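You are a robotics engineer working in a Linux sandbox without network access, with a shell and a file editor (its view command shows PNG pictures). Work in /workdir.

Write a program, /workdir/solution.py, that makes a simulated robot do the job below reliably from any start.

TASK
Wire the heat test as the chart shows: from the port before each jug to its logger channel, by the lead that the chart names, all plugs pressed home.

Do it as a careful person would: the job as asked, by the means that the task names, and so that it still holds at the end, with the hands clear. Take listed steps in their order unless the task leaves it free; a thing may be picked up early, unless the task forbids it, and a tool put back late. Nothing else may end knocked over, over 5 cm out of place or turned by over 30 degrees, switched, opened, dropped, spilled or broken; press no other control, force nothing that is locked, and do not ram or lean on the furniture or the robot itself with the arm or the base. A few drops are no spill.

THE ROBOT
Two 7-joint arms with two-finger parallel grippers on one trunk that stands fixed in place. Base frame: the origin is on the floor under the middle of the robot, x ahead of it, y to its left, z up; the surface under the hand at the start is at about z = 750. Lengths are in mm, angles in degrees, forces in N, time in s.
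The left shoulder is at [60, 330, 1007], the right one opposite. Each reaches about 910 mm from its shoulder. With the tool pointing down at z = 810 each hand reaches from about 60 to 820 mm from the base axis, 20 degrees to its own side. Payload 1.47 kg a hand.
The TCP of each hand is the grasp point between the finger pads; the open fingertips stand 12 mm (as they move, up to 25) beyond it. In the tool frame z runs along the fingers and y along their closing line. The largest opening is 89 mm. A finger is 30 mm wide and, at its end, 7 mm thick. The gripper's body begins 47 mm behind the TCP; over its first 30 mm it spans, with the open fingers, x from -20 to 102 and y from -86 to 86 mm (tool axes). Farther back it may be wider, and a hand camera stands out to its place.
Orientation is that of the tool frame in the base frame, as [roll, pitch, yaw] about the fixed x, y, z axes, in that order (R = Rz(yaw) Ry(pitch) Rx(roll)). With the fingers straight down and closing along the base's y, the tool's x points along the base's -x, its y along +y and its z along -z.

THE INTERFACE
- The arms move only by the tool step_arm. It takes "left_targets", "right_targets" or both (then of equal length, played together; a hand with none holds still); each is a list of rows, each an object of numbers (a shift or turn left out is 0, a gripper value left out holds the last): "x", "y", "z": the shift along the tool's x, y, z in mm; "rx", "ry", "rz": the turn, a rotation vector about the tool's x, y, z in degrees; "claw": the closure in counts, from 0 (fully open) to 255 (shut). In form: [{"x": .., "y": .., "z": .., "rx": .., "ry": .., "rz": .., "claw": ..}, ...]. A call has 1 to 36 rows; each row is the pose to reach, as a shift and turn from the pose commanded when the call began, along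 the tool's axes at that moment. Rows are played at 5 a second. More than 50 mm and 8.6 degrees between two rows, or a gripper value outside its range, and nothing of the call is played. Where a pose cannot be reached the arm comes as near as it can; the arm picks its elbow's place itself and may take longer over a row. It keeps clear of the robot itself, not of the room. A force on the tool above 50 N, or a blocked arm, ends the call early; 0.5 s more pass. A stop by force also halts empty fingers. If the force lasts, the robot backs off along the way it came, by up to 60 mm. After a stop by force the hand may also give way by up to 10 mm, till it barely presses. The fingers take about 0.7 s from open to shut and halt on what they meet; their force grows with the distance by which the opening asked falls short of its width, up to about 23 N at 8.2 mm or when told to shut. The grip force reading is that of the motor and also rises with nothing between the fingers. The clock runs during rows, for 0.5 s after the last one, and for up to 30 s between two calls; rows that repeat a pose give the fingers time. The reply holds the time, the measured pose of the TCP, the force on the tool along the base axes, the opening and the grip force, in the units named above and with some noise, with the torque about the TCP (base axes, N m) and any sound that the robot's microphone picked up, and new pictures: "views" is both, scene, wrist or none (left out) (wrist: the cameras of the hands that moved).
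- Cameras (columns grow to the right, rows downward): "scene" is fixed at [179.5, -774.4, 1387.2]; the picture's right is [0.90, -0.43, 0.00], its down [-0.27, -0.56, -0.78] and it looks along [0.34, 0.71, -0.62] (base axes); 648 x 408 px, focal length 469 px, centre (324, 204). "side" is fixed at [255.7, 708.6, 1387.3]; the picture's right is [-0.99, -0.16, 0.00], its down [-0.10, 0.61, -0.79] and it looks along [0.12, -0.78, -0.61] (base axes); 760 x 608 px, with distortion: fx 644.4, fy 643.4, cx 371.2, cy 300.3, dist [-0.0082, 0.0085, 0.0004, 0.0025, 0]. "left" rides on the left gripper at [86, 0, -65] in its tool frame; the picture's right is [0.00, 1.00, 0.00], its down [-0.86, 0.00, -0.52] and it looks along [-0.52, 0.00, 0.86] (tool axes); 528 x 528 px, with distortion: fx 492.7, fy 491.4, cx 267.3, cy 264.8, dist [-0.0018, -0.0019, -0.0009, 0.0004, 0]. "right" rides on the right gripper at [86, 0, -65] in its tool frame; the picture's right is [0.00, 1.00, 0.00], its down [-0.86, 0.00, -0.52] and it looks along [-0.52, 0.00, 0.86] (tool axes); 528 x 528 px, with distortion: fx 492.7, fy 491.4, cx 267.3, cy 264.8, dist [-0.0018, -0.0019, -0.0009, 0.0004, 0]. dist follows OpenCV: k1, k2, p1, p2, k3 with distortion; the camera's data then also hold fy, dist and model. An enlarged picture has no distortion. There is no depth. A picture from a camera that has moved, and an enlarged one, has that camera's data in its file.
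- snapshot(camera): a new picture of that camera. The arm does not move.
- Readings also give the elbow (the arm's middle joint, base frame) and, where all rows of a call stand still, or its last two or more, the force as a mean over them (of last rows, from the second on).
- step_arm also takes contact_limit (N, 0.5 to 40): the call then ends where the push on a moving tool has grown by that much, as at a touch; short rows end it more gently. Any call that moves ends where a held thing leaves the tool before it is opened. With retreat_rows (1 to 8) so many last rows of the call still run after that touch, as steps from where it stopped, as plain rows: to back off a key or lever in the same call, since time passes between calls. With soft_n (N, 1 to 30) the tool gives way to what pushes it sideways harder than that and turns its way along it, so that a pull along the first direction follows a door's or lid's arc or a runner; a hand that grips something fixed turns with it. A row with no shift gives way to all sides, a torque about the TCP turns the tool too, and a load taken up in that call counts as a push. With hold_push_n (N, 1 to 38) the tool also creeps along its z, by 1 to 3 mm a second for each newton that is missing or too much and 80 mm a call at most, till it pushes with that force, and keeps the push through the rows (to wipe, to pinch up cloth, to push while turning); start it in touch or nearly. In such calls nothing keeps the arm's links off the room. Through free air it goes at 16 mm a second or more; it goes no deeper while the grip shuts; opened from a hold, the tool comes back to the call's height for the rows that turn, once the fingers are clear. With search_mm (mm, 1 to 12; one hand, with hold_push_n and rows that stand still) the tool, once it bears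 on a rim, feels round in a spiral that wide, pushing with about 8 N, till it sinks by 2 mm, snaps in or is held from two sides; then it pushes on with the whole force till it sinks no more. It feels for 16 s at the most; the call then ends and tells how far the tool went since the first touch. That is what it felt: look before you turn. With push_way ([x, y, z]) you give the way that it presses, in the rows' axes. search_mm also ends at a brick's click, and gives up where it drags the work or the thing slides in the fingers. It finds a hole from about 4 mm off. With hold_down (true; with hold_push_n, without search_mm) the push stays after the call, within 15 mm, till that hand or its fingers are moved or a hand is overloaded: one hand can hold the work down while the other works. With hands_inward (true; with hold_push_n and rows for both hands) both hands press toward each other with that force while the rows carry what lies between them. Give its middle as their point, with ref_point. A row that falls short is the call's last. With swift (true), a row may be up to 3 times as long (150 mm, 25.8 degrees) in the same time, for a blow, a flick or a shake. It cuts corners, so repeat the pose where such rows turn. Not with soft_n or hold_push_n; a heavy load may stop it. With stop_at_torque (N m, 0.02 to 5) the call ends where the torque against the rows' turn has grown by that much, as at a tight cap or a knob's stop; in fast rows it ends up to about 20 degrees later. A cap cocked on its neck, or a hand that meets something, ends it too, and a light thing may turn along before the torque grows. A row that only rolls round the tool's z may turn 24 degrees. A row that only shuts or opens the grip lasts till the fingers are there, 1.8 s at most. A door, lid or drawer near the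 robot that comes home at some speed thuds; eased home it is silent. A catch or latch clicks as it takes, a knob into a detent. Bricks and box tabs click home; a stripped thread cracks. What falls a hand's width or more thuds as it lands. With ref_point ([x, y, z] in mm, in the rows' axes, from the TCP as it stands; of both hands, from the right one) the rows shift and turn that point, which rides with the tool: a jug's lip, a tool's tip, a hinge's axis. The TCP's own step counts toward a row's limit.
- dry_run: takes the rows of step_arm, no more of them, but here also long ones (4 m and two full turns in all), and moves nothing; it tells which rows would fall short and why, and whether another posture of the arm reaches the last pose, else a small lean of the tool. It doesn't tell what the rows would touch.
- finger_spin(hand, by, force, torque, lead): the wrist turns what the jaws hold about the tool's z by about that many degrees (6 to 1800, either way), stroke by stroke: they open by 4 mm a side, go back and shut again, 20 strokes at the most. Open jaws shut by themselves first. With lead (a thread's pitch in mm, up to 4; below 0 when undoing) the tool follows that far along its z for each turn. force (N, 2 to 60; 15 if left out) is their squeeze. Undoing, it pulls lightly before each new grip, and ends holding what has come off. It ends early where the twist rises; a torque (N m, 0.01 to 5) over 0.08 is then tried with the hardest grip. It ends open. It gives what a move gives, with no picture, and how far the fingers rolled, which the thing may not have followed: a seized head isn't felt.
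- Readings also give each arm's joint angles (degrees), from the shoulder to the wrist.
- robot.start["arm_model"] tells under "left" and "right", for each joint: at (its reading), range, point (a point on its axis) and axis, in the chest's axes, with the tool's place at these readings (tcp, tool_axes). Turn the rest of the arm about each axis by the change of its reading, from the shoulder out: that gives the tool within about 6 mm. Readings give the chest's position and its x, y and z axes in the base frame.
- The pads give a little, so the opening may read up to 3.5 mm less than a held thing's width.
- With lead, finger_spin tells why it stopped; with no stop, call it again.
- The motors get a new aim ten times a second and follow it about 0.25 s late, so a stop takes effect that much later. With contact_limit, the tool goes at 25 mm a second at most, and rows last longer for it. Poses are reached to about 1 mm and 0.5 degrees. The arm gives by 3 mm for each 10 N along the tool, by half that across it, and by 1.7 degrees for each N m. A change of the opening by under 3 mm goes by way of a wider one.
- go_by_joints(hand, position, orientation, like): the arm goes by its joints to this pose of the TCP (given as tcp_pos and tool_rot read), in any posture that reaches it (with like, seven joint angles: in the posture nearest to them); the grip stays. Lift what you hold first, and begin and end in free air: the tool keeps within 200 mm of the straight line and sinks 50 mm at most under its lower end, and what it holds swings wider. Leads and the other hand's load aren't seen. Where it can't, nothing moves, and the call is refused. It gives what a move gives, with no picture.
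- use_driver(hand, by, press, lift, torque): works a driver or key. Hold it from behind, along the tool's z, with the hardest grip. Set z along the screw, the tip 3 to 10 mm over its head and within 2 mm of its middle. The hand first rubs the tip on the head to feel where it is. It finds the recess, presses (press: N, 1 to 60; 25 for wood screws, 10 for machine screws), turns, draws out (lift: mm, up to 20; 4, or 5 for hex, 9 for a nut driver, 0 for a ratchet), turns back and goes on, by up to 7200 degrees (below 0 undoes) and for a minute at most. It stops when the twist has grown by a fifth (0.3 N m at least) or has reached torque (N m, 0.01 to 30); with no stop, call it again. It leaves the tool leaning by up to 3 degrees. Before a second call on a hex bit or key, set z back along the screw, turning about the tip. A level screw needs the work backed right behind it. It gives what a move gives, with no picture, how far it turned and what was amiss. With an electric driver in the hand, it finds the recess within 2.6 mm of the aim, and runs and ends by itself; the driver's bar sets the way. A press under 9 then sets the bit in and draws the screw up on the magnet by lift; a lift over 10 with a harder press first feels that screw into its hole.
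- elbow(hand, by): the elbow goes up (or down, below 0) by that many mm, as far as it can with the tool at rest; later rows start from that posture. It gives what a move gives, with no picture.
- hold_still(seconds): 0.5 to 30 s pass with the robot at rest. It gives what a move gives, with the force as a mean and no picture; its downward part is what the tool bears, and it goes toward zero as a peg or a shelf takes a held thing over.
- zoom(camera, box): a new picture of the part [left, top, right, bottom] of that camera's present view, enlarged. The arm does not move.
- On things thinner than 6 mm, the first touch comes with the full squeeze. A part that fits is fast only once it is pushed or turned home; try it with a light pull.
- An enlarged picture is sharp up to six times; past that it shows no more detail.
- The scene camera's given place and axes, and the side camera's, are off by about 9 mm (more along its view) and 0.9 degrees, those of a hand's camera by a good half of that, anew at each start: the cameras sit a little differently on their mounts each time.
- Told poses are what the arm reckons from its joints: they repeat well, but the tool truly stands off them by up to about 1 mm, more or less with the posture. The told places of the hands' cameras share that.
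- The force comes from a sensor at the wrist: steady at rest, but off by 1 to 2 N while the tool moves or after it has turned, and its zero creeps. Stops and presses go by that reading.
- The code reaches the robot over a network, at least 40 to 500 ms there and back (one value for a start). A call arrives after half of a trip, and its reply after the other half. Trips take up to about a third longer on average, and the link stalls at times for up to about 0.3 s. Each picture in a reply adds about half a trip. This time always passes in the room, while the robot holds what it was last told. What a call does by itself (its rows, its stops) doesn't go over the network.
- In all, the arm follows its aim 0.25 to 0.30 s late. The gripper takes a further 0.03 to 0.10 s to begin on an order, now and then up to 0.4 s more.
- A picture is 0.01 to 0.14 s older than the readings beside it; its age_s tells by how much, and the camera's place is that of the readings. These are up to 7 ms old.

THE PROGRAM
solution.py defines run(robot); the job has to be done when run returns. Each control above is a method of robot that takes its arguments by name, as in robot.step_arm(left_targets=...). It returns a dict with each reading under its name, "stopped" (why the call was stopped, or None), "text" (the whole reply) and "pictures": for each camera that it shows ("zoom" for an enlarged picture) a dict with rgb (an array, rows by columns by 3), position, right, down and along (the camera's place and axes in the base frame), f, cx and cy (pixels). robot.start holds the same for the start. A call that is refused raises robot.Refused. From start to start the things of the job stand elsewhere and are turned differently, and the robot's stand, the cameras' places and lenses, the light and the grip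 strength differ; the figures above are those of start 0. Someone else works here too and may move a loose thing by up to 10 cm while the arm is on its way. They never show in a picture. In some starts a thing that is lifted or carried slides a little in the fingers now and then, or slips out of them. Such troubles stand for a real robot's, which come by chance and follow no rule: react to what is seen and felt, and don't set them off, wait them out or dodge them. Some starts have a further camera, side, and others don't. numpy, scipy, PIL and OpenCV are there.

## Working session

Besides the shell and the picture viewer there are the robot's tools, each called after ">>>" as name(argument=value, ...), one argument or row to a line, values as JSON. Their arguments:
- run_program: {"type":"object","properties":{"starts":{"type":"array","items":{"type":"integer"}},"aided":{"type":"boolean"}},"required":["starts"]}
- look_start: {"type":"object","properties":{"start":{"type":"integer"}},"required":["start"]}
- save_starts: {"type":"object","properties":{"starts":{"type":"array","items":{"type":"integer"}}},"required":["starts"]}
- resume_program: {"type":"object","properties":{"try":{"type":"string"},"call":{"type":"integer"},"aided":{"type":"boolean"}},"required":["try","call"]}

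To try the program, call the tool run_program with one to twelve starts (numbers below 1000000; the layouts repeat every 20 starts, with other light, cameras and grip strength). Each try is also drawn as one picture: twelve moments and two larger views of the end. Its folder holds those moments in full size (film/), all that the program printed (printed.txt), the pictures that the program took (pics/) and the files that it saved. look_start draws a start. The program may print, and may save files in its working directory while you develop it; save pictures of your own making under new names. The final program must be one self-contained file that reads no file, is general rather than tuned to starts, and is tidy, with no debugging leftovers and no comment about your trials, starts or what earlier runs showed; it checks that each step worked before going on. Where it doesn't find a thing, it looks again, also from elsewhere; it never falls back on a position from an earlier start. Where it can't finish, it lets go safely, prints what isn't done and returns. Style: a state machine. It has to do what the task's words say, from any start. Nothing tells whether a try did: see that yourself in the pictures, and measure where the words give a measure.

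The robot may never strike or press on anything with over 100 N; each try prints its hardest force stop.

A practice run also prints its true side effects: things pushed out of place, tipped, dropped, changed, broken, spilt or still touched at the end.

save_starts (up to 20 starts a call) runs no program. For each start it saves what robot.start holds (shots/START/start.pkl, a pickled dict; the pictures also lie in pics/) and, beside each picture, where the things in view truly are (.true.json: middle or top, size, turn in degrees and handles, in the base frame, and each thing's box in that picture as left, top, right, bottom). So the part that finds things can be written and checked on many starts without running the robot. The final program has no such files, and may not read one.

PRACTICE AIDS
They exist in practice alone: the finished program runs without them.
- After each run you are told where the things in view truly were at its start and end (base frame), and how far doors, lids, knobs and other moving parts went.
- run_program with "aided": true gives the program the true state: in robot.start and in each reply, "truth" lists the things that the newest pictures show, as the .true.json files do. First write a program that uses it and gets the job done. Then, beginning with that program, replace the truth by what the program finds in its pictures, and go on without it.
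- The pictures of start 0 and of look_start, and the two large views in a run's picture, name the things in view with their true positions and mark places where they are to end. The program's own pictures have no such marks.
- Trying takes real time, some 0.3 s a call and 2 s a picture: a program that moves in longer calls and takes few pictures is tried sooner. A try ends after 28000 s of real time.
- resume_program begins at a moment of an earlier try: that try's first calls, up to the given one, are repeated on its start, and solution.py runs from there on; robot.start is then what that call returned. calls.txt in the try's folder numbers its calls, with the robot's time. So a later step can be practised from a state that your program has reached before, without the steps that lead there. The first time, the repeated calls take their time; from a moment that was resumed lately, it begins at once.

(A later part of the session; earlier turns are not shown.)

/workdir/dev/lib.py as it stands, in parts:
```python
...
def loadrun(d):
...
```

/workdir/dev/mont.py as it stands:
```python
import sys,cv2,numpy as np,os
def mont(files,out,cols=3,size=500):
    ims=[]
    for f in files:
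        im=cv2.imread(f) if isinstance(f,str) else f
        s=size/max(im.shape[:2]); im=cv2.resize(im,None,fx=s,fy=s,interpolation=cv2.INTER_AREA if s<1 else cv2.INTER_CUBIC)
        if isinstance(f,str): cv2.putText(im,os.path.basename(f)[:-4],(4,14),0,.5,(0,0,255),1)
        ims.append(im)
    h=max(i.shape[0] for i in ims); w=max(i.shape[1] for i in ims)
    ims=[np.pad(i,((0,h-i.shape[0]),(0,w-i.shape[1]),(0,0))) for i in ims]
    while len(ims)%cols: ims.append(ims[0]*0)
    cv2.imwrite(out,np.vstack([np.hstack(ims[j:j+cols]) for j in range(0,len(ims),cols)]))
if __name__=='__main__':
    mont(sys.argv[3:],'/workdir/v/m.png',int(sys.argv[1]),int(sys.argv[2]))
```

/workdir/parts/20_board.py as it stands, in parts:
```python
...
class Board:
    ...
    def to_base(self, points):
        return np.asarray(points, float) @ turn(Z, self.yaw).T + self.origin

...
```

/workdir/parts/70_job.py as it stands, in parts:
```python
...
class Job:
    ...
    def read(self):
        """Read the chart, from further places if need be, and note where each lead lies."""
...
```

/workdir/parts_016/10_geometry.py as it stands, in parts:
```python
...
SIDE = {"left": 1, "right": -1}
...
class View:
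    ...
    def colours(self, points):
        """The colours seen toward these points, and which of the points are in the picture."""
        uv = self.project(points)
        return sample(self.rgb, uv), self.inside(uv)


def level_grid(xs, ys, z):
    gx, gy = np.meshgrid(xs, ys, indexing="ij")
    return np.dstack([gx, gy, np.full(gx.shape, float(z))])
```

View /workdir/v/m.png

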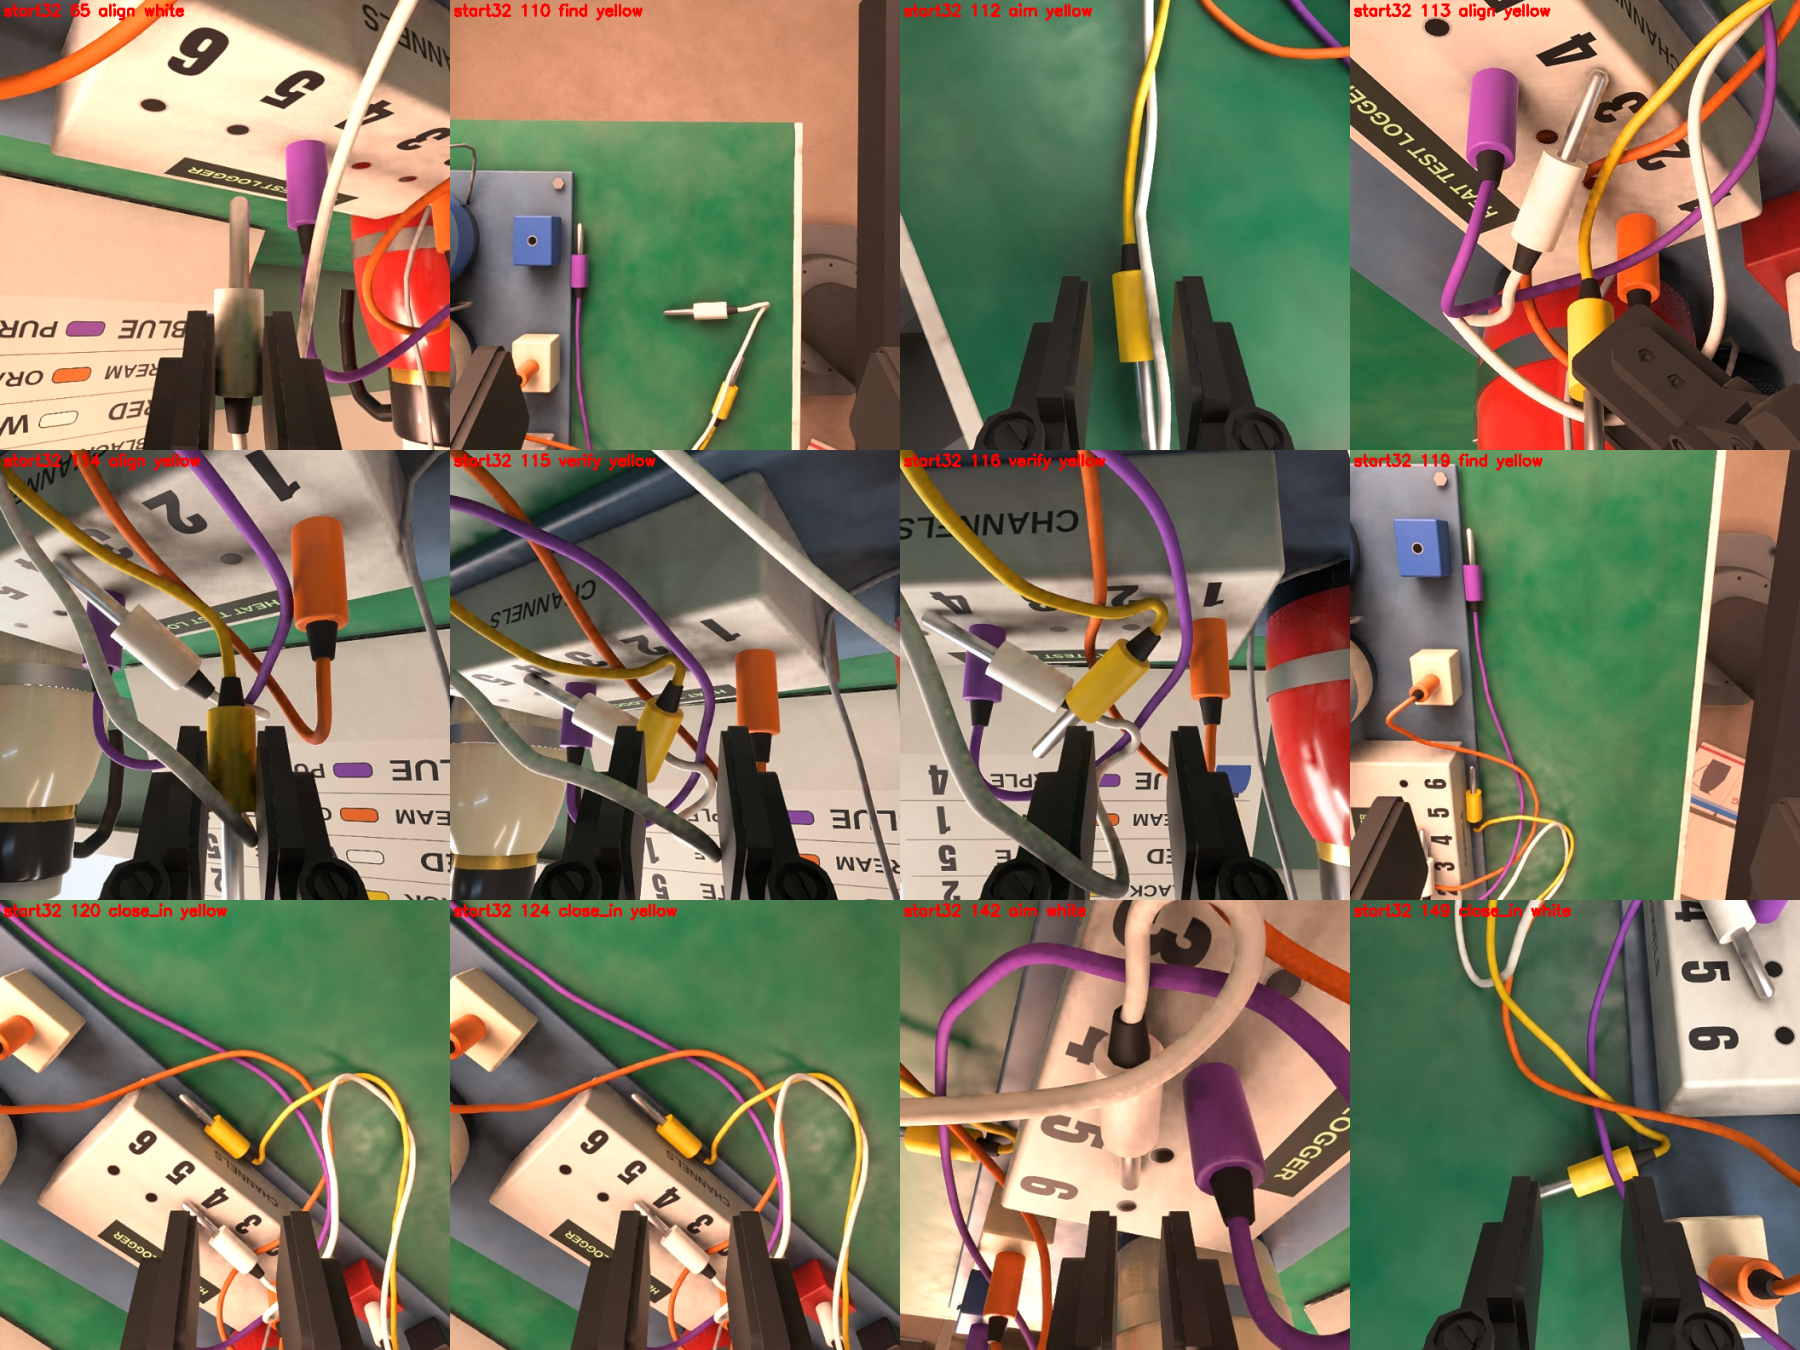

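```bash
cd /workdir && cat parts/40_chart.py; ls shots | wc -l; ls dev; cat > dev/wb.py <<'E'
exec(open('/workdir/dev/lib.py').read())
import colorsys
D=[]
for d in sorted(sum((glob.glob('runs/'+a+'*') for a in ('010','011','016','018','019','020')),[])):
    log,ex=loadrun(d); board=Board(*ex['board'])
    for h in SIDE:
        px=[]
        for e in log:
            if e['tag']=='survey' and e['hand']==h:
                c,seen=e['view'].colours(board.to_base(level_grid(np.arange(-38,45,4.),np.arange(-85,86,4.),55)))
                if seen.mean()>.7: px.append(np.median(c[seen],0))
        px=np.array(px); ok=px[px.max(1)<250]
        r=np.median(ok/ok[:,1:2],0) if len(ok) else np.full(3,np.nan)
        print(d[5:],h[0],'%.2f %.2f'%(r[0],r[2]),' '.join('(%d %.2f %.2f)'%(p[1],p[0]/p[1],p[2]/p[1]) for p in px))
E
python dev/wb.py
```

```text
# ---------------------------------------------------------------- the chart

CHART_LEAN = 30.0
RULE_HEIGHTS = 277.0 - 44.7 * np.arange(4)  # of the ruled line over each row
RULE_END, JUG_COLUMN, LEAD_COLUMN, CHANNEL_COLUMN = 197.0, -176.0, -28.0, 152.0


@dataclass
class Chart:
    board: Board
    ahead: float
    yaw: float
    right: float = 0.0

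    def picture(self, view, across, heights):
        """The chart's face, upright, at these places to the right of its middle and over the table."""
        across, heights = np.meshgrid(across + self.right, heights)
        face = np.dstack([(heights - 176) * np.tan(np.radians(CHART_LEAN)), -across, heights])
        return view.colours(self.board.to_base(face @ turn(Z, self.yaw).T + self.ahead * X))[0]


def find_chart(view, board):
    """The chart behind the board, from its ruled lines, or None."""
    across = np.arange(-420.0, 480.0, 3.0)
    window = np.arange(-150.0, RULE_END + 45, 3.0)
    pattern = np.sign(RULE_END - window) / len(window)
    heights = np.add.outer(RULE_HEIGHTS, (-3.5, 0, 3.5)).ravel()
    top, chart = 0.35, None
    for ahead, yaw in itertools.product(np.arange(240.0, 460.0, 3.0), np.arange(-24.0, 24.1, 1.0)):
        grey = Chart(board, ahead, yaw).picture(view, across, heights).mean(2)
        ruled = ramp(np.minimum(grey[::3], grey[2::3]) / (grey[1::3] + 1), 1.01, 1.06).mean(0)
        scores = np.correlate(2 * ruled - 1, pattern)
        if scores.max() > top:
            top, chart = scores.max(), Chart(board, ahead, yaw, across[scores.argmax()] - window[0])
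    return chart


def glyph(picture):
    """The shape of the largest dark mark in a picture, as a vector whose products are correlations."""
    grey = picture.mean(2)
    ink = ramp(grey, np.percentile(grey, 75) + 1, np.percentile(grey, 3))
    marks, count = ndimage.label(ink > 0.5)
    largest = np.argmax(ndimage.sum_labels(ink, marks, range(1, count + 1)))
    shape = cv2.resize(ink[ndimage.find_objects(marks)[largest]], (12, 20), interpolation=cv2.INTER_AREA)
    return unit(shape.ravel() - shape.mean() + 1e-9)


def channel_labels(views, board):
    """For each view that shows them all, the glyphs printed before the six channels."""
    grids = [board.to_base(level_grid(x - np.arange(10, 43, 0.5), y - np.arange(-13, 13, 0.5), z))
             for x, y, z in CHANNELS]
    return [[glyph(view.colours(grid)[0]) for grid in grids] for view in views
            if view.inside(view.project(grids)).all()]


def port_colours(views, board):
    """The colour of each port, which is that of its jug, or None if one isn't seen."""
    ring = turn(np.arange(0, 360, 20.0)[:, None] * Z, 1) @ (9 * X)
    seen = [[view.colours(port + ring)[0] for view in views if find_socket(view, port, 3) is not None]
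            for port in board.to_base(PORTS)]
    return np.array([np.median(np.vstack(colours), 0) for colours in seen]) if all(seen) else None


def tint(rgb):
    """Colours in terms that depend little on the light."""
    logs = np.log(rgb + 25)
    return logs - 0.6 * logs.mean(-1, keepdims=True)


def best_match(matches, needed):
    """For each row another column, so that they match best; None if that is poor or not clear."""
    rows, columns = np.shape(matches)
    ranked = sorted((np.array(matches)[range(rows), choice].mean(), choice)
                    for choice in itertools.permutations(range(columns), rows))
    return ranked[-1][1] if ranked[-1][0] > max(needed, ranked[-2][0] + 0.03) else None


def read_chart(view, board, labels, ports):
    """For each lead's colour its port and channel as indices of SOCKETS, or None if in doubt."""
    chart = find_chart(view, board)
    if chart is None:
        return None
    jugs, leads, channels = [], [], []
    for middle in RULE_HEIGHTS - 22.5:
        cell = chart.picture(view, CHANNEL_COLUMN + np.arange(-30, 30, 0.5), middle - np.arange(-19, 19, 0.5))
        channels.append((np.array(labels) @ glyph(cell)).max(0))
        jug, lead = (np.median(chart.picture(view, column + np.arange(-9, 10), middle + np.arange(-3, 4)), (0, 1))
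                     * 215 / np.median(cell + 1, (0, 1)) for column in (JUG_COLUMN, LEAD_COLUMN))
        jugs.append(1 - np.linalg.norm(tint(ports) - tint(jug), axis=1))
        leads.append([likeness(lead, colour) for colour in LEAD_HUES])
    columns = [best_match(leads, 0.8), best_match(jugs, 0.55), best_match(channels, 0.88)]
    if None in columns:
        return None
    return {list(LEAD_HUES)[lead]: (len(CHANNELS) + jug, channel) for lead, jug, channel in zip(*columns)}


20
a1.py
a2.py
base.py
boards.pkl
cam.py
colstat.py
e1.py
e2.py
e3.py
e4.py
e5.py
e6.py
ed.py
fing.pkl
kin.py
lib.py
mkres.py
mont.py
poke.py
prd.py
press.py
rip.py
sets.py
show.py
t.sh
tap.py
tilt.py
tr.sh
u5.py
util.py
wit.py
x_comb.py
x_drop.py
x_zoom.py
010_start1 l 1.03 0.91 (253 1.00 0.92) (251 1.01 0.91) (237 1.03 0.91)
010_start1 r 1.13 0.85 (218 1.13 0.85) (211 1.13 0.85) (231 1.10 0.85)
010_start14 l 1.01 0.93 (247 1.02 0.93) (225 1.02 0.93) (246 1.01 0.94)
010_start14 r 1.01 0.94 (217 1.00 0.94) (221 1.01 0.94) (197 1.04 0.92)
010_start7 l 1.10 0.90 (240 1.06 0.93) (240 1.06 0.91) (205 1.10 0.90)
010_start7 r 1.14 0.89 (231 1.09 0.88) (218 1.14 0.89) (246 1.03 0.88)
010_start8 l 1.04 0.94 (237 1.04 0.94) (235 1.04 0.94) (230 1.04 0.94)
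010_start8 r 1.02 0.96 (240 1.02 0.97) (210 1.02 0.96) (216 1.03 0.96)
011_start1 l 1.02 0.92 (252 1.01 0.92) (251 1.01 0.91) (237 1.02 0.92)
011_start1 r 1.13 0.85 (218 1.13 0.85) (211 1.14 0.85) (231 1.10 0.85)
011_start11 l 1.13 0.92 (160 1.12 0.92) (153 1.13 0.92) (173 1.13 0.92)
011_start11 r 1.09 0.95 (193 1.09 0.95) (192 1.09 0.95) (193 1.09 0.95)
011_start15 l 1.07 0.93 (225 1.07 0.93) (252 1.01 0.93) (233 1.07 0.93)
011_start15 r 1.04 0.93 (200 1.05 0.92) (217 1.04 0.93) (253 1.00 0.96) (234 1.04 0.93)
011_start17 l 1.05 0.92 (245 1.04 0.92) (217 1.06 0.92) (238 1.04 0.93)
011_start17 r 1.10 0.92 (221 1.10 0.92) (207 1.10 0.91) (209 1.10 0.92)
011_start18 l 0.99 0.96 (235 0.99 0.97) (242 0.99 0.96) (229 0.99 0.96)
011_start18 r nan nan (254 1.00 0.95) (254 1.00 1.00) (254 1.00 0.95)
011_start19 l 1.03 0.93 (227 1.03 0.93) (252 1.01 0.93) (254 1.00 0.98)
011_start19 r 1.05 0.93 (216 1.06 0.92) (231 1.05 0.93) (236 1.05 0.93) (241 1.05 0.93)
016_start1 l 1.02 0.91 (252 1.00 0.92) (251 1.01 0.91) (237 1.02 0.91)
016_start1 r 1.13 0.85 (218 1.13 0.85) (211 1.14 0.85) (231 1.10 0.85)
016_start10 l 1.09 0.94 (247 1.03 0.94) (225 1.09 0.94) (253 1.00 0.95) (245 1.03 0.95)
016_start10 r 1.10 0.96 (201 1.10 0.96) (212 1.10 0.96) (221 1.10 0.96)
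016_start13 l 1.07 0.93 (238 1.06 0.92) (229 1.07 0.93) (248 1.02 0.94)
016_start13 r nan nan (254 1.00 1.00) (254 1.00 0.96) (254 1.00 0.95)
016_start16 l 1.09 0.91 (203 1.09 0.91) (183 1.09 0.91) (192 1.09 0.91)
016_start16 r 1.09 0.91 (202 1.09 0.91) (196 1.09 0.91) (198 1.09 0.91)
016_start18 l 0.99 0.96 (235 0.99 0.96) (242 0.99 0.96) (230 0.99 0.96)
016_start18 r nan nan (254 1.00 0.95) (254 1.00 1.00) (254 1.00 0.95)
016_start2 l nan nan (254 1.00 0.92) (254 1.00 0.93) (254 1.00 0.99)
016_start2 r 1.08 0.89 (229 1.08 0.89) (229 1.07 0.89) (222 1.08 0.89)
016_start4 l nan nan (238 1.05 0.91) (254 1.00 0.93) (254 1.00 0.96)
016_start4 r 1.06 0.90 (214 1.04 0.91) (188 1.06 0.90) (174 1.07 0.89)
016_start6 l nan nan (254 1.00 1.00) (254 1.00 1.00) (254 1.00 1.00)
016_start6 r 1.06 0.93 (221 1.05 0.94) (233 1.06 0.93) (195 1.07 0.92)
018_start0 l 1.05 0.93 (225 1.05 0.93) (220 1.05 0.93) (228 1.06 0.93)
018_start0 r 1.15 0.90 (215 1.15 0.89) (204 1.15 0.90) (217 1.15 0.90)
018_start3 l 1.07 0.92 (230 1.06 0.93) (201 1.07 0.92) (206 1.08 0.92)
018_start3 r nan nan (242 1.04 0.93) (253 1.00 0.93) (254 1.00 1.00)
018_start5 l 1.08 0.96 (188 1.09 0.96) (189 1.08 0.96) (202 1.08 0.96)
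018_start5 r 1.05 0.98 (204 1.05 0.98) (207 1.05 0.98) (216 1.05 0.97)
018_start9 l 1.07 0.92 (225 1.07 0.92) (234 1.07 0.93) (216 1.07 0.92)
018_start9 r 1.07 0.93 (225 1.07 0.93) (240 1.05 0.93) (243 1.04 0.93)
019_start17 l 1.05 0.92 (244 1.04 0.92) (217 1.06 0.92) (237 1.04 0.93)
019_start17 r 1.10 0.92 (221 1.10 0.92) (208 1.10 0.92) (209 1.10 0.92)
019_start3 l 1.07 0.92 (231 1.05 0.93) (201 1.07 0.92) (206 1.08 0.92)
019_start3 r nan nan (243 1.04 0.93) (253 1.00 0.93) (254 1.00 1.00)
019_start5 l 1.08 0.96 (189 1.08 0.96) (191 1.08 0.96) (202 1.09 0.96)
019_start5 r 1.05 0.98 (203 1.05 0.98) (207 1.05 0.98) (216 1.05 0.98)
020_start20 l 1.05 0.98 (180 1.08 0.96) (217 1.06 0.97) (227 1.05 0.98) (231 1.05 0.98)
020_start20 r 1.08 0.92 (208 1.08 0.92) (210 1.07 0.92) (206 1.08 0.92)
020_start21 l 1.11 0.89 (207 1.11 0.89) (204 1.12 0.88) (218 1.09 0.91) (237 1.07 0.91)
020_start21 r nan nan (229 1.11 0.89) (236 1.07 0.89) (232 1.09 0.89)
020_start22 l 1.09 0.90 (207 1.09 0.90) (204 1.10 0.89) (212 1.08 0.90)
020_start22 r 1.10 0.86 (182 1.10 0.86) (163 1.10 0.86) (174 1.10 0.86)
020_start24 l 1.09 0.99 (180 1.09 0.99) (175 1.09 0.99) (172 1.09 0.99)
020_start24 r 1.06 0.97 (203 1.06 0.97) (186 1.06 0.98) (191 1.06 0.97)
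020_start26 l 1.07 0.96 (221 1.07 0.96) (222 1.08 0.96) (232 1.06 0.96)
020_start26 r 1.10 0.94 (215 1.07 0.96) (215 1.10 0.94) (184 1.11 0.94)
020_start27 l 1.06 1.01 (198 1.06 1.00) (223 1.06 1.01) (218 1.06 1.01) (218 1.06 1.01)
020_start27 r 0.98 1.02 (204 0.98 1.02) (191 0.98 1.02) (203 0.98 1.02)
020_start28 l nan nan (254 1.00 0.98) (252 1.00 0.96) (254 1.00 1.00)
020_start28 r 1.04 0.93 (216 1.04 0.93) (217 1.05 0.93) (199 1.04 0.93)
020_start31 l nan nan (247 1.03 0.92) (248 1.02 0.92) (251 1.01 0.92) (254 1.00 0.94)
020_start31 r nan nan (224 1.13 0.87) (213 1.18 0.86) (215 1.18 0.85)
020_start32 l 1.06 0.92 (232 1.06 0.92) (244 1.04 0.93) (250 1.01 0.93)
020_start32 r nan nan (224 1.13 0.84) (233 1.09 0.84) (227 1.12 0.84)
020_start34 l 1.03 0.94 (253 1.00 0.96) (225 1.04 0.94) (227 1.03 0.94)
020_start34 r 1.05 0.96 (250 1.01 0.98) (230 1.04 0.96) (220 1.05 0.96)
020_start35 l nan nan (254 1.00 0.94) (243 1.05 0.92) (247 1.03 0.93)
020_start35 r 1.02 0.95 (245 1.02 0.95) (244 1.02 0.95) (239 1.02 0.94)
020_start39 l nan nan (254 1.00 1.00) (245 1.04 0.98) (253 1.00 0.99)
020_start39 r 1.08 0.97 (208 1.08 0.97) (227 1.07 0.97) (208 1.08 0.97)
```

```bash
cd /workdir; ls; wc -l parts/*.py; cat parts/10_geometry.py parts/20_board.py
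```

```text
dev
o1
o2
parts
parts_016
pics
runs
shots
solution.py
start0
v
  143 parts/10_geometry.py
  134 parts/20_board.py
  157 parts/30_plugs.py
   96 parts/40_chart.py
  172 parts/50_rig.py
  105 parts/60_plans.py
  503 parts/70_job.py
 1310 total
"""Wire the heat test as its chart shows.

The hand cameras find the board (which also calibrates them), read the chart and find the plugs.
A lying plug is taken with the hand leaning 45 degrees toward its cable; leaning 45 degrees the
other way, the same grip holds it upright over its socket, where it is pressed in till it snaps.
Lengths are in mm, angles in degrees, forces in N.
"""
import itertools
from collections import Counter
from dataclasses import dataclass, replace

import cv2
import numpy as np
from scipy import ndimage
from scipy.optimize import least_squares
from scipy.spatial.transform import Rotation

X, Y, Z = np.eye(3)
SIDE = {"left": 1, "right": -1}
OTHER = {"left": "right", "right": "left"}
TABLE_Z = 750.0
TOOL_DOWN = np.diag([-1.0, 1.0, -1.0])

# The board's frame has its origin on the table under the middle of the row of channels.
CHANNELS = np.array([[0.0, 75.0 - 30.0 * i, 55.0] for i in range(6)])
PORTS = np.array([[-28.0, y, 39.0] for y in (275.0, 165.0, -165.0, -275.0)])
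SOCKETS = np.vstack([CHANNELS, PORTS])
SOCKET_RADIUS = 3.6


# ---------------------------------------------------------------- geometry and cameras

def unit(v):
    v = np.asarray(v, float)
    return v / np.linalg.norm(v, axis=-1, keepdims=True)


def turn(axis, degrees):
    return Rotation.from_rotvec(np.asarray(axis) * degrees, degrees=True).as_matrix()


def turn_between(a, b):
    """Rotation vector that takes orientation a to b, in a's axes."""
    return Rotation.from_matrix(a.T @ b).as_rotvec(degrees=True)


def angle_between(a, b):
    return float(np.degrees(np.arccos(np.clip(unit(a) @ unit(b), -1, 1))))


def sample(image, uv):
    """Interpolated values of an image at pixel places of any shape."""
    flat = np.asarray(uv, np.float32).reshape(-1, 2)
    padded = np.pad(flat, ((0, 1024 - len(flat) % 1024), (0, 0))).reshape(-1, 1024, 2)
    values = cv2.remap(image, padded, None, cv2.INTER_LINEAR, borderMode=cv2.BORDER_REPLICATE)
    return values.reshape(-1, *image.shape[2:])[:len(flat)].reshape(*uv.shape[:-1], *image.shape[2:])


@dataclass
class Pose:
    place: np.ndarray
    axes: np.ndarray

    def shifted(self, by):
        return Pose(self.place + by, self.axes)

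    def to_base(self, points):
        return np.asarray(points) @ self.axes.T + self.place

    def from_base(self, points):
        return (np.asarray(points) - self.place) @ self.axes

    def steps_to(self, goal, mm, degrees):
        shift, spin = goal.place - self.place, turn_between(self.axes, goal.axes)
        count = max(1, int(np.ceil(max(np.linalg.norm(shift) / mm, np.linalg.norm(spin) / degrees))))
        return [Pose(self.place + shift * k / count, self.axes @ turn(spin, k / count))
                for k in range(1, count + 1)]

    def row_to(self, goal):
        values = np.r_[self.from_base(goal.place), turn_between(self.axes, goal.axes)]
        return dict(zip(("x", "y", "z", "rx", "ry", "rz"), values.tolist()))

    def near(self, other, mm, degrees):
        return (np.linalg.norm(self.place - other.place) < mm
                and np.linalg.norm(turn_between(self.axes, other.axes)) < degrees)


def told_camera(picture):
    axes = np.c_[picture["right"], picture["down"], picture["along"]]
    return Pose(np.array(picture["position"], float), Rotation.from_matrix(axes).as_matrix())


class View:
    """A hand camera's picture. mount is the camera's shift and turn from its told place."""

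    def __init__(self, picture, hand, mount, tool, opening):
        self.rgb = np.ascontiguousarray(picture["rgb"], np.float32)
        self.hand, self.tool, self.opening = hand, tool, opening
        self.told = told_camera(picture)
        self.focal = np.array([picture["f"], picture.get("fy", picture["f"])], float)
        self.centre = np.array([picture["cx"], picture["cy"]], float) - 0.5
        self.distortion = np.array(picture.get("dist", np.zeros(5)), float)
        self.remount(mount)

    def remount(self, mount):
        self.place = self.told.place + self.told.axes @ mount[:3]
        self.axes = self.told.axes @ turn(mount[3:], 1)

    def project(self, points):
        local = (np.asarray(points) - self.place) @ self.axes
        flat = np.clip(local[..., :2] / np.maximum(local[..., 2:], 1.0), -2, 2)
        x, y = flat[..., 0], flat[..., 1]
        k1, k2, p1, p2, k3 = self.distortion
        r2 = x * x + y * y
        gain = 1 + r2 * (k1 + r2 * (k2 + r2 * k3)) + 2 * (p1 * y + p2 * x)
        return np.stack([x * gain + p2 * r2, y * gain + p1 * r2], -1) * self.focal + self.centre

    def rays(self, uv):
        flat = (np.asarray(uv, float) - self.centre) / self.focal
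        ideal = cv2.undistortPoints(flat.reshape(-1, 1, 2), np.eye(3), self.distortion)[:, 0]
        return unit(np.c_[ideal, np.ones(len(ideal))] @ self.axes.T).reshape(*flat.shape[:-1], 3)

    def inside(self, uv, margin=2):
        size = np.array(self.rgb.shape[1::-1])
        return ((uv >= margin) & (uv <= size - 1 - margin)).all(-1)

    def shows(self, points):
        """Whether all these points are in the picture and clear of the corners that open fingers hide."""
        uv = self.project(points)
        across, down = ((uv - self.centre) / self.focal).T
        return bool((self.inside(uv) & ((abs(across) < 0.34) | (down < 0.2))).all())

    def colours(self, points):
        """The colours seen toward these points, and which of the points are in the picture."""
        uv = self.project(points)
        return sample(self.rgb, uv), self.inside(uv)


def level_grid(xs, ys, z):
    gx, gy = np.meshgrid(xs, ys, indexing="ij")
    return np.dstack([gx, gy, np.full(gx.shape, float(z))])


# ---------------------------------------------------------------- the board

@dataclass
class Board:
    origin: np.ndarray
    yaw: float

    def to_base(self, points):
        return np.asarray(points, float) @ turn(Z, self.yaw).T + self.origin

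    def from_base(self, points):
        return (np.asarray(points, float) - self.origin) @ turn(Z, self.yaw)


def ring_score(image, per_mm):
    """How well the edges round each pixel of a plan view make a socket's rim, up to 1."""
    smooth = cv2.GaussianBlur(image, (0, 0), 0.35 * per_mm)
    gx, gy = (cv2.Sobel(smooth, cv2.CV_32F, *way) * per_mm / 8 for way in ((1, 0), (0, 1)))
    strength = (gx * gx + gy * gy).sum(2) + 30
    reach = np.arange(-5 * per_mm, 5 * per_mm + 1) / per_mm
    spot = reach[None, :] + 1j * reach[:, None]
    ring = np.exp(-0.5 * ((abs(spot) - SOCKET_RADIUS) / 0.5) ** 2)
    kernel = ring / ring.sum() * np.exp(2j * np.angle(spot))
    return (cv2.filter2D((gx * gx - gy * gy).sum(2) / strength, -1, kernel.real)
            + cv2.filter2D((2 * gx * gy).sum(2) / strength, -1, kernel.imag))


def find_board(views):
    """The board's rough place from the pattern of its ten sockets, or None."""
    xs, ys = np.arange(300.0, 780.0), np.arange(-650.0, 650.0)
    rims = {}
    for height in np.unique(SOCKETS[:, 2]):
        best = np.zeros((len(xs), len(ys)), np.float32)
        for view in views:
            plan, seen = view.colours(level_grid(xs, ys, TABLE_Z + height))
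            best = np.maximum(best, ring_score(plan, 1) * seen)
        best = cv2.dilate(np.clip((best - 0.5) / 0.35, 0, 1), np.ones((11, 11)))
        rims[height] = cv2.GaussianBlur(best, (0, 0), 3)
    top, board = 4.0, None
    for yaw in np.arange(-24.0, 24.1, 1.0):
        total = 0
        for x, y, height in SOCKETS @ turn(Z, yaw).T:
            shift = np.array([[1, 0, -y], [0, 1, -x]])
            total = total + cv2.warpAffine(rims[round(height)], shift, (len(ys), len(xs)))
        _, score, _, (j, i) = cv2.minMaxLoc(total)
        if score > top:
            top, board = score, Board(np.array([xs[i], ys[j], TABLE_Z]), yaw)
    return board


def find_socket(view, place, reach):
    """The pixel of the socket within reach of this place, or None."""
    per_mm = 4
    span = np.arange(-(reach + 5) * per_mm, (reach + 5) * per_mm + 1) / per_mm
    grid = level_grid(place[0] + span, place[1] + span, place[2])
    plan, seen = view.colours(grid)
    whole = ndimage.minimum_filter(seen, 10 * per_mm + 1, mode="constant")
    score = ring_score(plan, per_mm) * whole
    _, top, _, (j, i) = cv2.minMaxLoc(score)
    if top < 0.7:
        return None
    near = np.s_[i - 5:i + 6, j - 5:j + 6]
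    weight = np.maximum(score[near] - 0.95 * top, 0)
    return view.project(np.tensordot(weight, grid[near], 2) / weight.sum())


def socket_offset(view, place):
    """How far from this place, across the line of sight, the view shows the socket; zero if it doesn't."""
    uv = find_socket(view, place, 5)
    if uv is None:
        return np.zeros(3)
    ray = view.rays(uv)
    return view.place + ray * ((place - view.place) @ ray) - place


# A fingertip's outline at this opening, in the tool's plane x = 15: its edges' ends as (y from the pad, z).
SURVEY_OPENING = 45.0
FINGER_EDGES = np.array([[(3.0, 21.8), (6.7, 21.8)], [(7.5, 21.0), (7.5, 7.0)],
                         [(8.3, 5.0), (10.0, 5.0)], [(10.8, 4.0), (10.8, -6.0)]])


def finger_points(view, side, places):
    y, z = np.moveaxis(places, -1, 0)
    return view.tool.to_base(np.stack([np.full_like(y, 15.0), side * (view.opening / 2 + y), z], -1))


def find_finger(view, side, reach):
    """The pixel of the first point of a fingertip's outline, within reach of where it should be, or None."""
    span = np.linspace(-reach, reach, 61)
    shifts = np.stack(np.meshgrid(span, span), -1).reshape(-1, 1, 1, 2)
    places = np.linspace(FINGER_EDGES[:, 0], FINGER_EDGES[:, 1], 6) + shifts
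    outward = unit(FINGER_EDGES[:, 1] - FINGER_EDGES[:, 0]) @ [[0, 0.45], [-0.45, 0]]
    inner, outer = (view.colours(finger_points(view, side, places + way))[0].max(-1) for way in (-outward, outward))
    scores = np.sqrt(np.maximum((outer - inner) / (outer + inner + 20), 0).mean(1)).mean(1)
    if scores.max() < 0.3:
        return None
    return view.project(finger_points(view, side, places[scores.argmax(), 0, 0]))


def calibrate(views, board):
    """Fit the board's place and both cameras' mounts to the sockets and fingertips seen.

    Returns the board and the mounts, or None if too little was seen where it fits.
    """
    def unpack(p):
        mounts = {"left": p[4:10], "right": p[10:16]}
        for view in views:
            view.remount(mounts[view.hand])
        return Board(p[:3], p[3]), mounts

    def misses(p):
        places = unpack(p)[0].to_base(SOCKETS)
        sightings = [(view, places[k], uv) for view, k, uv in sockets] + fingers
        return np.reshape([(view.project(place) - uv) / view.focal * np.linalg.norm(place - view.place)
                           for view, place, uv in sightings], (-1, 2))

    start = fit = np.r_[board.origin, board.yaw, np.zeros(12)]
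    spread = np.r_[50, 50, 1, 10, np.tile([4, 4, 6, 0.5, 0.5, 0.5], 2)]
    for reach in (14, 6, 3):
        places = unpack(fit)[0].to_base(SOCKETS)
        sockets = [(view, k, uv) for view in views for k, place in enumerate(places)
                   if (uv := find_socket(view, place, reach)) is not None]
        fingers = [(view, finger_points(view, side, FINGER_EDGES[0, 0]), uv) for view in views for side in (1, -1)
                   if abs(view.opening - SURVEY_OPENING) < 3 and (uv := find_finger(view, side, reach)) is not None]
        fit = least_squares(lambda p: np.r_[misses(p).ravel(), 0.6 * (p - start) / spread],
                            fit, loss="soft_l1", f_scale=0.7).x
    fitting = np.split(np.linalg.norm(misses(fit), axis=1) < 1.5, [len(sockets)])
    for sightings, fits, needed in zip((sockets, fingers), fitting, (12, 4)):
        hands = [view.hand for view, _, _ in itertools.compress(sightings, fits)]
        if min(map(hands.count, SIDE)) < needed:
            return None
    return unpack(fit)
```

```bash
cd /workdir; cat parts/30_plugs.py parts/40_chart.py
```

```text
# ---------------------------------------------------------------- colours and plugs

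# Hue and its tolerance; white has no hue.
LEAD_HUES = {"yellow": (51, 15), "orange": (22, 11), "purple": (278, 30), "white": None}
BODY_RADIUS, BODY_LENGTH, PIN_RADIUS, PIN_LENGTH, SLEEVE_LENGTH = 7.5, 30.0, 3.0, 30.0, 10.0


@dataclass
class Plug:
    colour: str
    shoulder: np.ndarray  # where the pin leaves the body
    way: np.ndarray       # toward the pin's tip
    score: float = 0.0

    def at(self, along):
        return self.shoulder + np.multiply.outer(along, self.way)

    def out_of(self, tool):
        """This plug, given in the tool's frame, in the base frame."""
        return replace(self, shoulder=tool.to_base(self.shoulder), way=tool.axes @ self.way)

    def within(self, tool):
        return replace(self, shoulder=tool.from_base(self.shoulder), way=self.way @ tool.axes)


def ramp(value, low, high):
    return np.clip((value - low) / (high - low), 0, 1)


def likeness(rgb, colour, palest=0.05):
    """How much each pixel looks like a lead of this colour, 0 to 1. A hue counts from saturation palest on."""
    hsv = cv2.cvtColor(np.asarray(rgb, np.float32).reshape(-1, 1, 3), cv2.COLOR_RGB2HSV)
    hue, saturation, value = np.moveaxis(hsv.reshape(rgb.shape), -1, 0)
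    if LEAD_HUES[colour] is None:
        return ramp(saturation, 0.32, 0.17) * ramp(value, 60, 190)
    middle, tolerance = LEAD_HUES[colour]
    hue = hue - 42 * np.maximum(0.7 - saturation, 0)  # glare pales a colour and raises its hue
    off = abs((hue - middle + 180) % 360 - 180) / tolerance
    return ramp(off, 1.3, 0.8) * ramp(saturation, palest, palest + 0.2) * ramp(value, 20, 60)


def outline_frames(view, shoulders, ways):
    """Per plug pose: its axis, the way across it in the picture, and the way toward the camera."""
    across = np.cross(ways, view.place - shoulders)
    across /= np.linalg.norm(across, axis=1, keepdims=True) + 1e-9
    return np.stack([ways, across, np.cross(across, ways)], 1)


def side_edge(first, last, offset):
    return [(along, offset, 0, 0, 1, 0) for along in np.linspace(first, last, 6)]


def end_edge(along):
    return [(along, BODY_RADIUS * np.sin(a), BODY_RADIUS * np.cos(a), 1, 0, 0) for a in np.linspace(-0.9, 0.9, 6)]


def tip_edge():
    return [(PIN_LENGTH + PIN_RADIUS * (np.cos(a) - 1), PIN_RADIUS * np.sin(a), 0, np.cos(a), np.sin(a), 0)
            for a in np.linspace(-0.7, 0.7, 6)]


# The parts of a plug's outline, as points and normals in the outline frame, and their weights.
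OUTLINE_POINTS = np.vstack([side_edge(-27, -3, BODY_RADIUS), side_edge(-27, -3, -BODY_RADIUS),
                            side_edge(4, 26, PIN_RADIUS), side_edge(4, 26, -PIN_RADIUS),
                            end_edge(0), end_edge(-BODY_LENGTH), tip_edge()])
OUTLINE_WEIGHTS = np.array([0.18, 0.18, 0.11, 0.11, 0.16, 0.16, 0.1])
PINLESS_WEIGHTS = np.array([0.25, 0.25, 0, 0, 0.2, 0.3, 0])
BODY_POINTS = np.array([(a, b, 5.0) for a in (-26, -19, -11, -4) for b in (-5.5, -2.0, 2.0, 5.5)])
SLEEVE_POINTS = np.array([(-34.5, 0, 3.5), (-36.5, 0, 3.0)])
CABLE_POINTS = np.array([(a, b, 1.5) for a, sway in ((-45, 3), (-65, 12)) for b in np.linspace(-sway, sway, 9)])


def surface_match(view, colour, shoulders, ways, tail=True):
    """Per plug pose, 0 to 1: has the body the lead's colour, with dark sleeve and cable as its tail?"""
    frames = outline_frames(view, shoulders, ways)
    body, seen = view.colours(shoulders[:, None] + BODY_POINTS @ frames)
    match = (likeness(body, colour) * seen).mean(1)
    if not tail:
        return match
    sleeve, _ = view.colours(shoulders[:, None] + SLEEVE_POINTS @ frames)
    cable, _ = view.colours(shoulders[:, None] + CABLE_POINTS @ frames)
    darkness = ramp(sleeve.max(2).mean(1) / (body.max(2).mean(1) + 1), 0.9, 0.5)
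    cable = ramp(likeness(cable, colour).reshape(len(ways), 2, -1).max(2), 0, 0.6)
    return match * (0.3 + 0.7 * darkness) * (0.4 + 0.6 * cable[:, 0]) * (0.6 + 0.4 * cable[:, 1])


def outline_match(view, shoulders, ways, slack, pin=True):
    """Per plug pose, 0 to 1: does the picture change across its outline, within slack mm?"""
    frames = outline_frames(view, shoulders, ways)
    slack = max(slack, 0.8 * np.linalg.norm(shoulders[0] - view.place) / view.focal[0])
    points, normals = OUTLINE_POINTS[:, :3], OUTLINE_POINTS[:, 3:]
    inner, _ = view.colours(shoulders[:, None] + (points - slack * normals) @ frames)
    outer, seen = view.colours(shoulders[:, None] + (points + slack * normals) @ frames)
    change = np.linalg.norm(np.sqrt(outer) - np.sqrt(inner), axis=2) * seen
    parts = (change / (change + 2.0)).reshape(len(ways), len(OUTLINE_WEIGHTS), -1).mean(2)
    return np.exp(np.log(parts + 0.1) @ (OUTLINE_WEIGHTS if pin else PINLESS_WEIGHTS)) - 0.1


def fit_plug(views, plug, shifts, turns, pivot=-15.0, stiffness=0.004, tail=True, pin=True):
    """The plug's pose that matches the views best.

    The rows of shifts (mm) and turns (rotation vectors, about the axis point at pivot) are the
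    ways in which it may differ from the pose given, each as long as the difference to expect.
    tail and pin tell whether these parts are in sight.
    """
    shifts, turns = np.reshape(shifts, (-1, 3)), np.reshape(turns, (-1, 3))
    random = np.random.default_rng(0)
    count = len(shifts) + len(turns)
    best = np.zeros((1, count))
    for spread, slack in zip(np.geomspace(1.0, 0.02, 9), np.geomspace(2.0, 0.3, 9)):
        tries = np.vstack([best, random.choice(best, 500) + spread * random.normal(size=(500, count))])
        ways = turn(tries[:, len(shifts):] @ turns, 1) @ plug.way
        shoulders = plug.at(pivot) + tries[:, :len(shifts)] @ shifts - pivot * ways
        scores = np.mean([0.5 * surface_match(view, plug.colour, shoulders, ways, tail)
                          + outline_match(view, shoulders, ways, slack, pin) for view in views], 0)
        order = np.argsort(stiffness * (tries ** 2).sum(1) - scores)[:20]
        best = tries[order]
    return Plug(plug.colour, shoulders[order[0]], ways[order[0]], scores[order[0]])


def colour_of(view, plug):
    """The lead whose colour the plug's body has in a near view; white if it has no strong hue."""
    frame = outline_frames(view, plug.shoulder[None], plug.way[None])[0]
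    body, _ = view.colours(plug.shoulder + BODY_POINTS @ frame)
    return max(LEAD_HUES, key=lambda colour: likeness(body, colour, 0.22).mean() if LEAD_HUES[colour] else 0.4)


def find_plugs(view, colour, spots, tilt):
    """Plugs of this colour seen on a level grid of spots, which may be tilted by about so much."""
    headings = turn(np.arange(0, 360, 10.0)[:, None] * Z, 1) @ X
    plan, seen = view.colours(spots)
    middles = spots[cv2.blur(likeness(plan, colour) * seen, (5, 5)) > 0.5]
    if len(middles) == 0:
        return []
    sleeves, _ = view.colours(middles[:, None] - 20.5 * headings + 3 * Z)
    rows, columns = np.nonzero(sleeves.max(2) < 0.82 * view.colours(middles)[0].max(1)[:, None])
    if len(rows) == 0:
        return []
    ways = headings[columns]
    shoulders = middles[rows] + ways * BODY_LENGTH / 2
    surface = surface_match(view, colour, shoulders, ways)
    keep = np.argsort(-surface)[:6000]
    scores = surface[keep] * outline_match(view, shoulders[keep], ways[keep], 2.0)
    guesses = [Plug(colour, shoulders[k], ways[k], score) for k, score in zip(keep, scores) if score > 0.15]
    return [fit_plug([view], guess, np.diag([2.5, 2.5, 0.3 * tilt]), [6 * Z, tilt * np.cross(Z, guess.way)])
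            for guess in distinct(guesses, 0.0)[:6] if view.shows(guess.at([-46, -10, 30]))]


def distinct(plugs, along):
    """The best of each bunch of plugs whose axis points at along lie together."""
    kept = []
    for plug in sorted(plugs, key=lambda p: -p.score):
        if all(np.linalg.norm(plug.at(along) - other.at(along)) > 12 for other in kept):
            kept.append(plug)
    return kept


# ---------------------------------------------------------------- the chart

CHART_LEAN = 30.0
RULE_HEIGHTS = 277.0 - 44.7 * np.arange(4)  # of the ruled line over each row
RULE_END, JUG_COLUMN, LEAD_COLUMN, CHANNEL_COLUMN = 197.0, -176.0, -28.0, 152.0


@dataclass
class Chart:
    board: Board
    ahead: float
    yaw: float
    right: float = 0.0

    def picture(self, view, across, heights):
        """The chart's face, upright, at these places to the right of its middle and over the table."""
        across, heights = np.meshgrid(across + self.right, heights)
        face = np.dstack([(heights - 176) * np.tan(np.radians(CHART_LEAN)), -across, heights])
        return view.colours(self.board.to_base(face @ turn(Z, self.yaw).T + self.ahead * X))[0]


def find_chart(view, board):
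    """The chart behind the board, from its ruled lines, or None."""
    across = np.arange(-420.0, 480.0, 3.0)
    window = np.arange(-150.0, RULE_END + 45, 3.0)
    pattern = np.sign(RULE_END - window) / len(window)
    heights = np.add.outer(RULE_HEIGHTS, (-3.5, 0, 3.5)).ravel()
    top, chart = 0.35, None
    for ahead, yaw in itertools.product(np.arange(240.0, 460.0, 3.0), np.arange(-24.0, 24.1, 1.0)):
        grey = Chart(board, ahead, yaw).picture(view, across, heights).mean(2)
        ruled = ramp(np.minimum(grey[::3], grey[2::3]) / (grey[1::3] + 1), 1.01, 1.06).mean(0)
        scores = np.correlate(2 * ruled - 1, pattern)
        if scores.max() > top:
            top, chart = scores.max(), Chart(board, ahead, yaw, across[scores.argmax()] - window[0])
    return chart


def glyph(picture):
    """The shape of the largest dark mark in a picture, as a vector whose products are correlations."""
    grey = picture.mean(2)
    ink = ramp(grey, np.percentile(grey, 75) + 1, np.percentile(grey, 3))
    marks, count = ndimage.label(ink > 0.5)
    largest = np.argmax(ndimage.sum_labels(ink, marks, range(1, count + 1)))
    shape = cv2.resize(ink[ndimage.find_objects(marks)[largest]], (12, 20), interpolation=cv2.INTER_AREA)
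    return unit(shape.ravel() - shape.mean() + 1e-9)


def channel_labels(views, board):
    """For each view that shows them all, the glyphs printed before the six channels."""
    grids = [board.to_base(level_grid(x - np.arange(10, 43, 0.5), y - np.arange(-13, 13, 0.5), z))
             for x, y, z in CHANNELS]
    return [[glyph(view.colours(grid)[0]) for grid in grids] for view in views
            if view.inside(view.project(grids)).all()]


def port_colours(views, board):
    """The colour of each port, which is that of its jug, or None if one isn't seen."""
    ring = turn(np.arange(0, 360, 20.0)[:, None] * Z, 1) @ (9 * X)
    seen = [[view.colours(port + ring)[0] for view in views if find_socket(view, port, 3) is not None]
            for port in board.to_base(PORTS)]
    return np.array([np.median(np.vstack(colours), 0) for colours in seen]) if all(seen) else None


def tint(rgb):
    """Colours in terms that depend little on the light."""
    logs = np.log(rgb + 25)
    return logs - 0.6 * logs.mean(-1, keepdims=True)


def best_match(matches, needed):
    """For each row another column, so that they match best; None if that is poor or not clear."""
    rows, columns = np.shape(matches)
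    ranked = sorted((np.array(matches)[range(rows), choice].mean(), choice)
                    for choice in itertools.permutations(range(columns), rows))
    return ranked[-1][1] if ranked[-1][0] > max(needed, ranked[-2][0] + 0.03) else None


def read_chart(view, board, labels, ports):
    """For each lead's colour its port and channel as indices of SOCKETS, or None if in doubt."""
    chart = find_chart(view, board)
    if chart is None:
        return None
    jugs, leads, channels = [], [], []
    for middle in RULE_HEIGHTS - 22.5:
        cell = chart.picture(view, CHANNEL_COLUMN + np.arange(-30, 30, 0.5), middle - np.arange(-19, 19, 0.5))
        channels.append((np.array(labels) @ glyph(cell)).max(0))
        jug, lead = (np.median(chart.picture(view, column + np.arange(-9, 10), middle + np.arange(-3, 4)), (0, 1))
                     * 215 / np.median(cell + 1, (0, 1)) for column in (JUG_COLUMN, LEAD_COLUMN))
        jugs.append(1 - np.linalg.norm(tint(ports) - tint(jug), axis=1))
        leads.append([likeness(lead, colour) for colour in LEAD_HUES])
    columns = [best_match(leads, 0.8), best_match(jugs, 0.55), best_match(channels, 0.88)]
    if None in columns:
        return None
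    return {list(LEAD_HUES)[lead]: (len(CHANNELS) + jug, channel) for lead, jug, channel in zip(*columns)}
```

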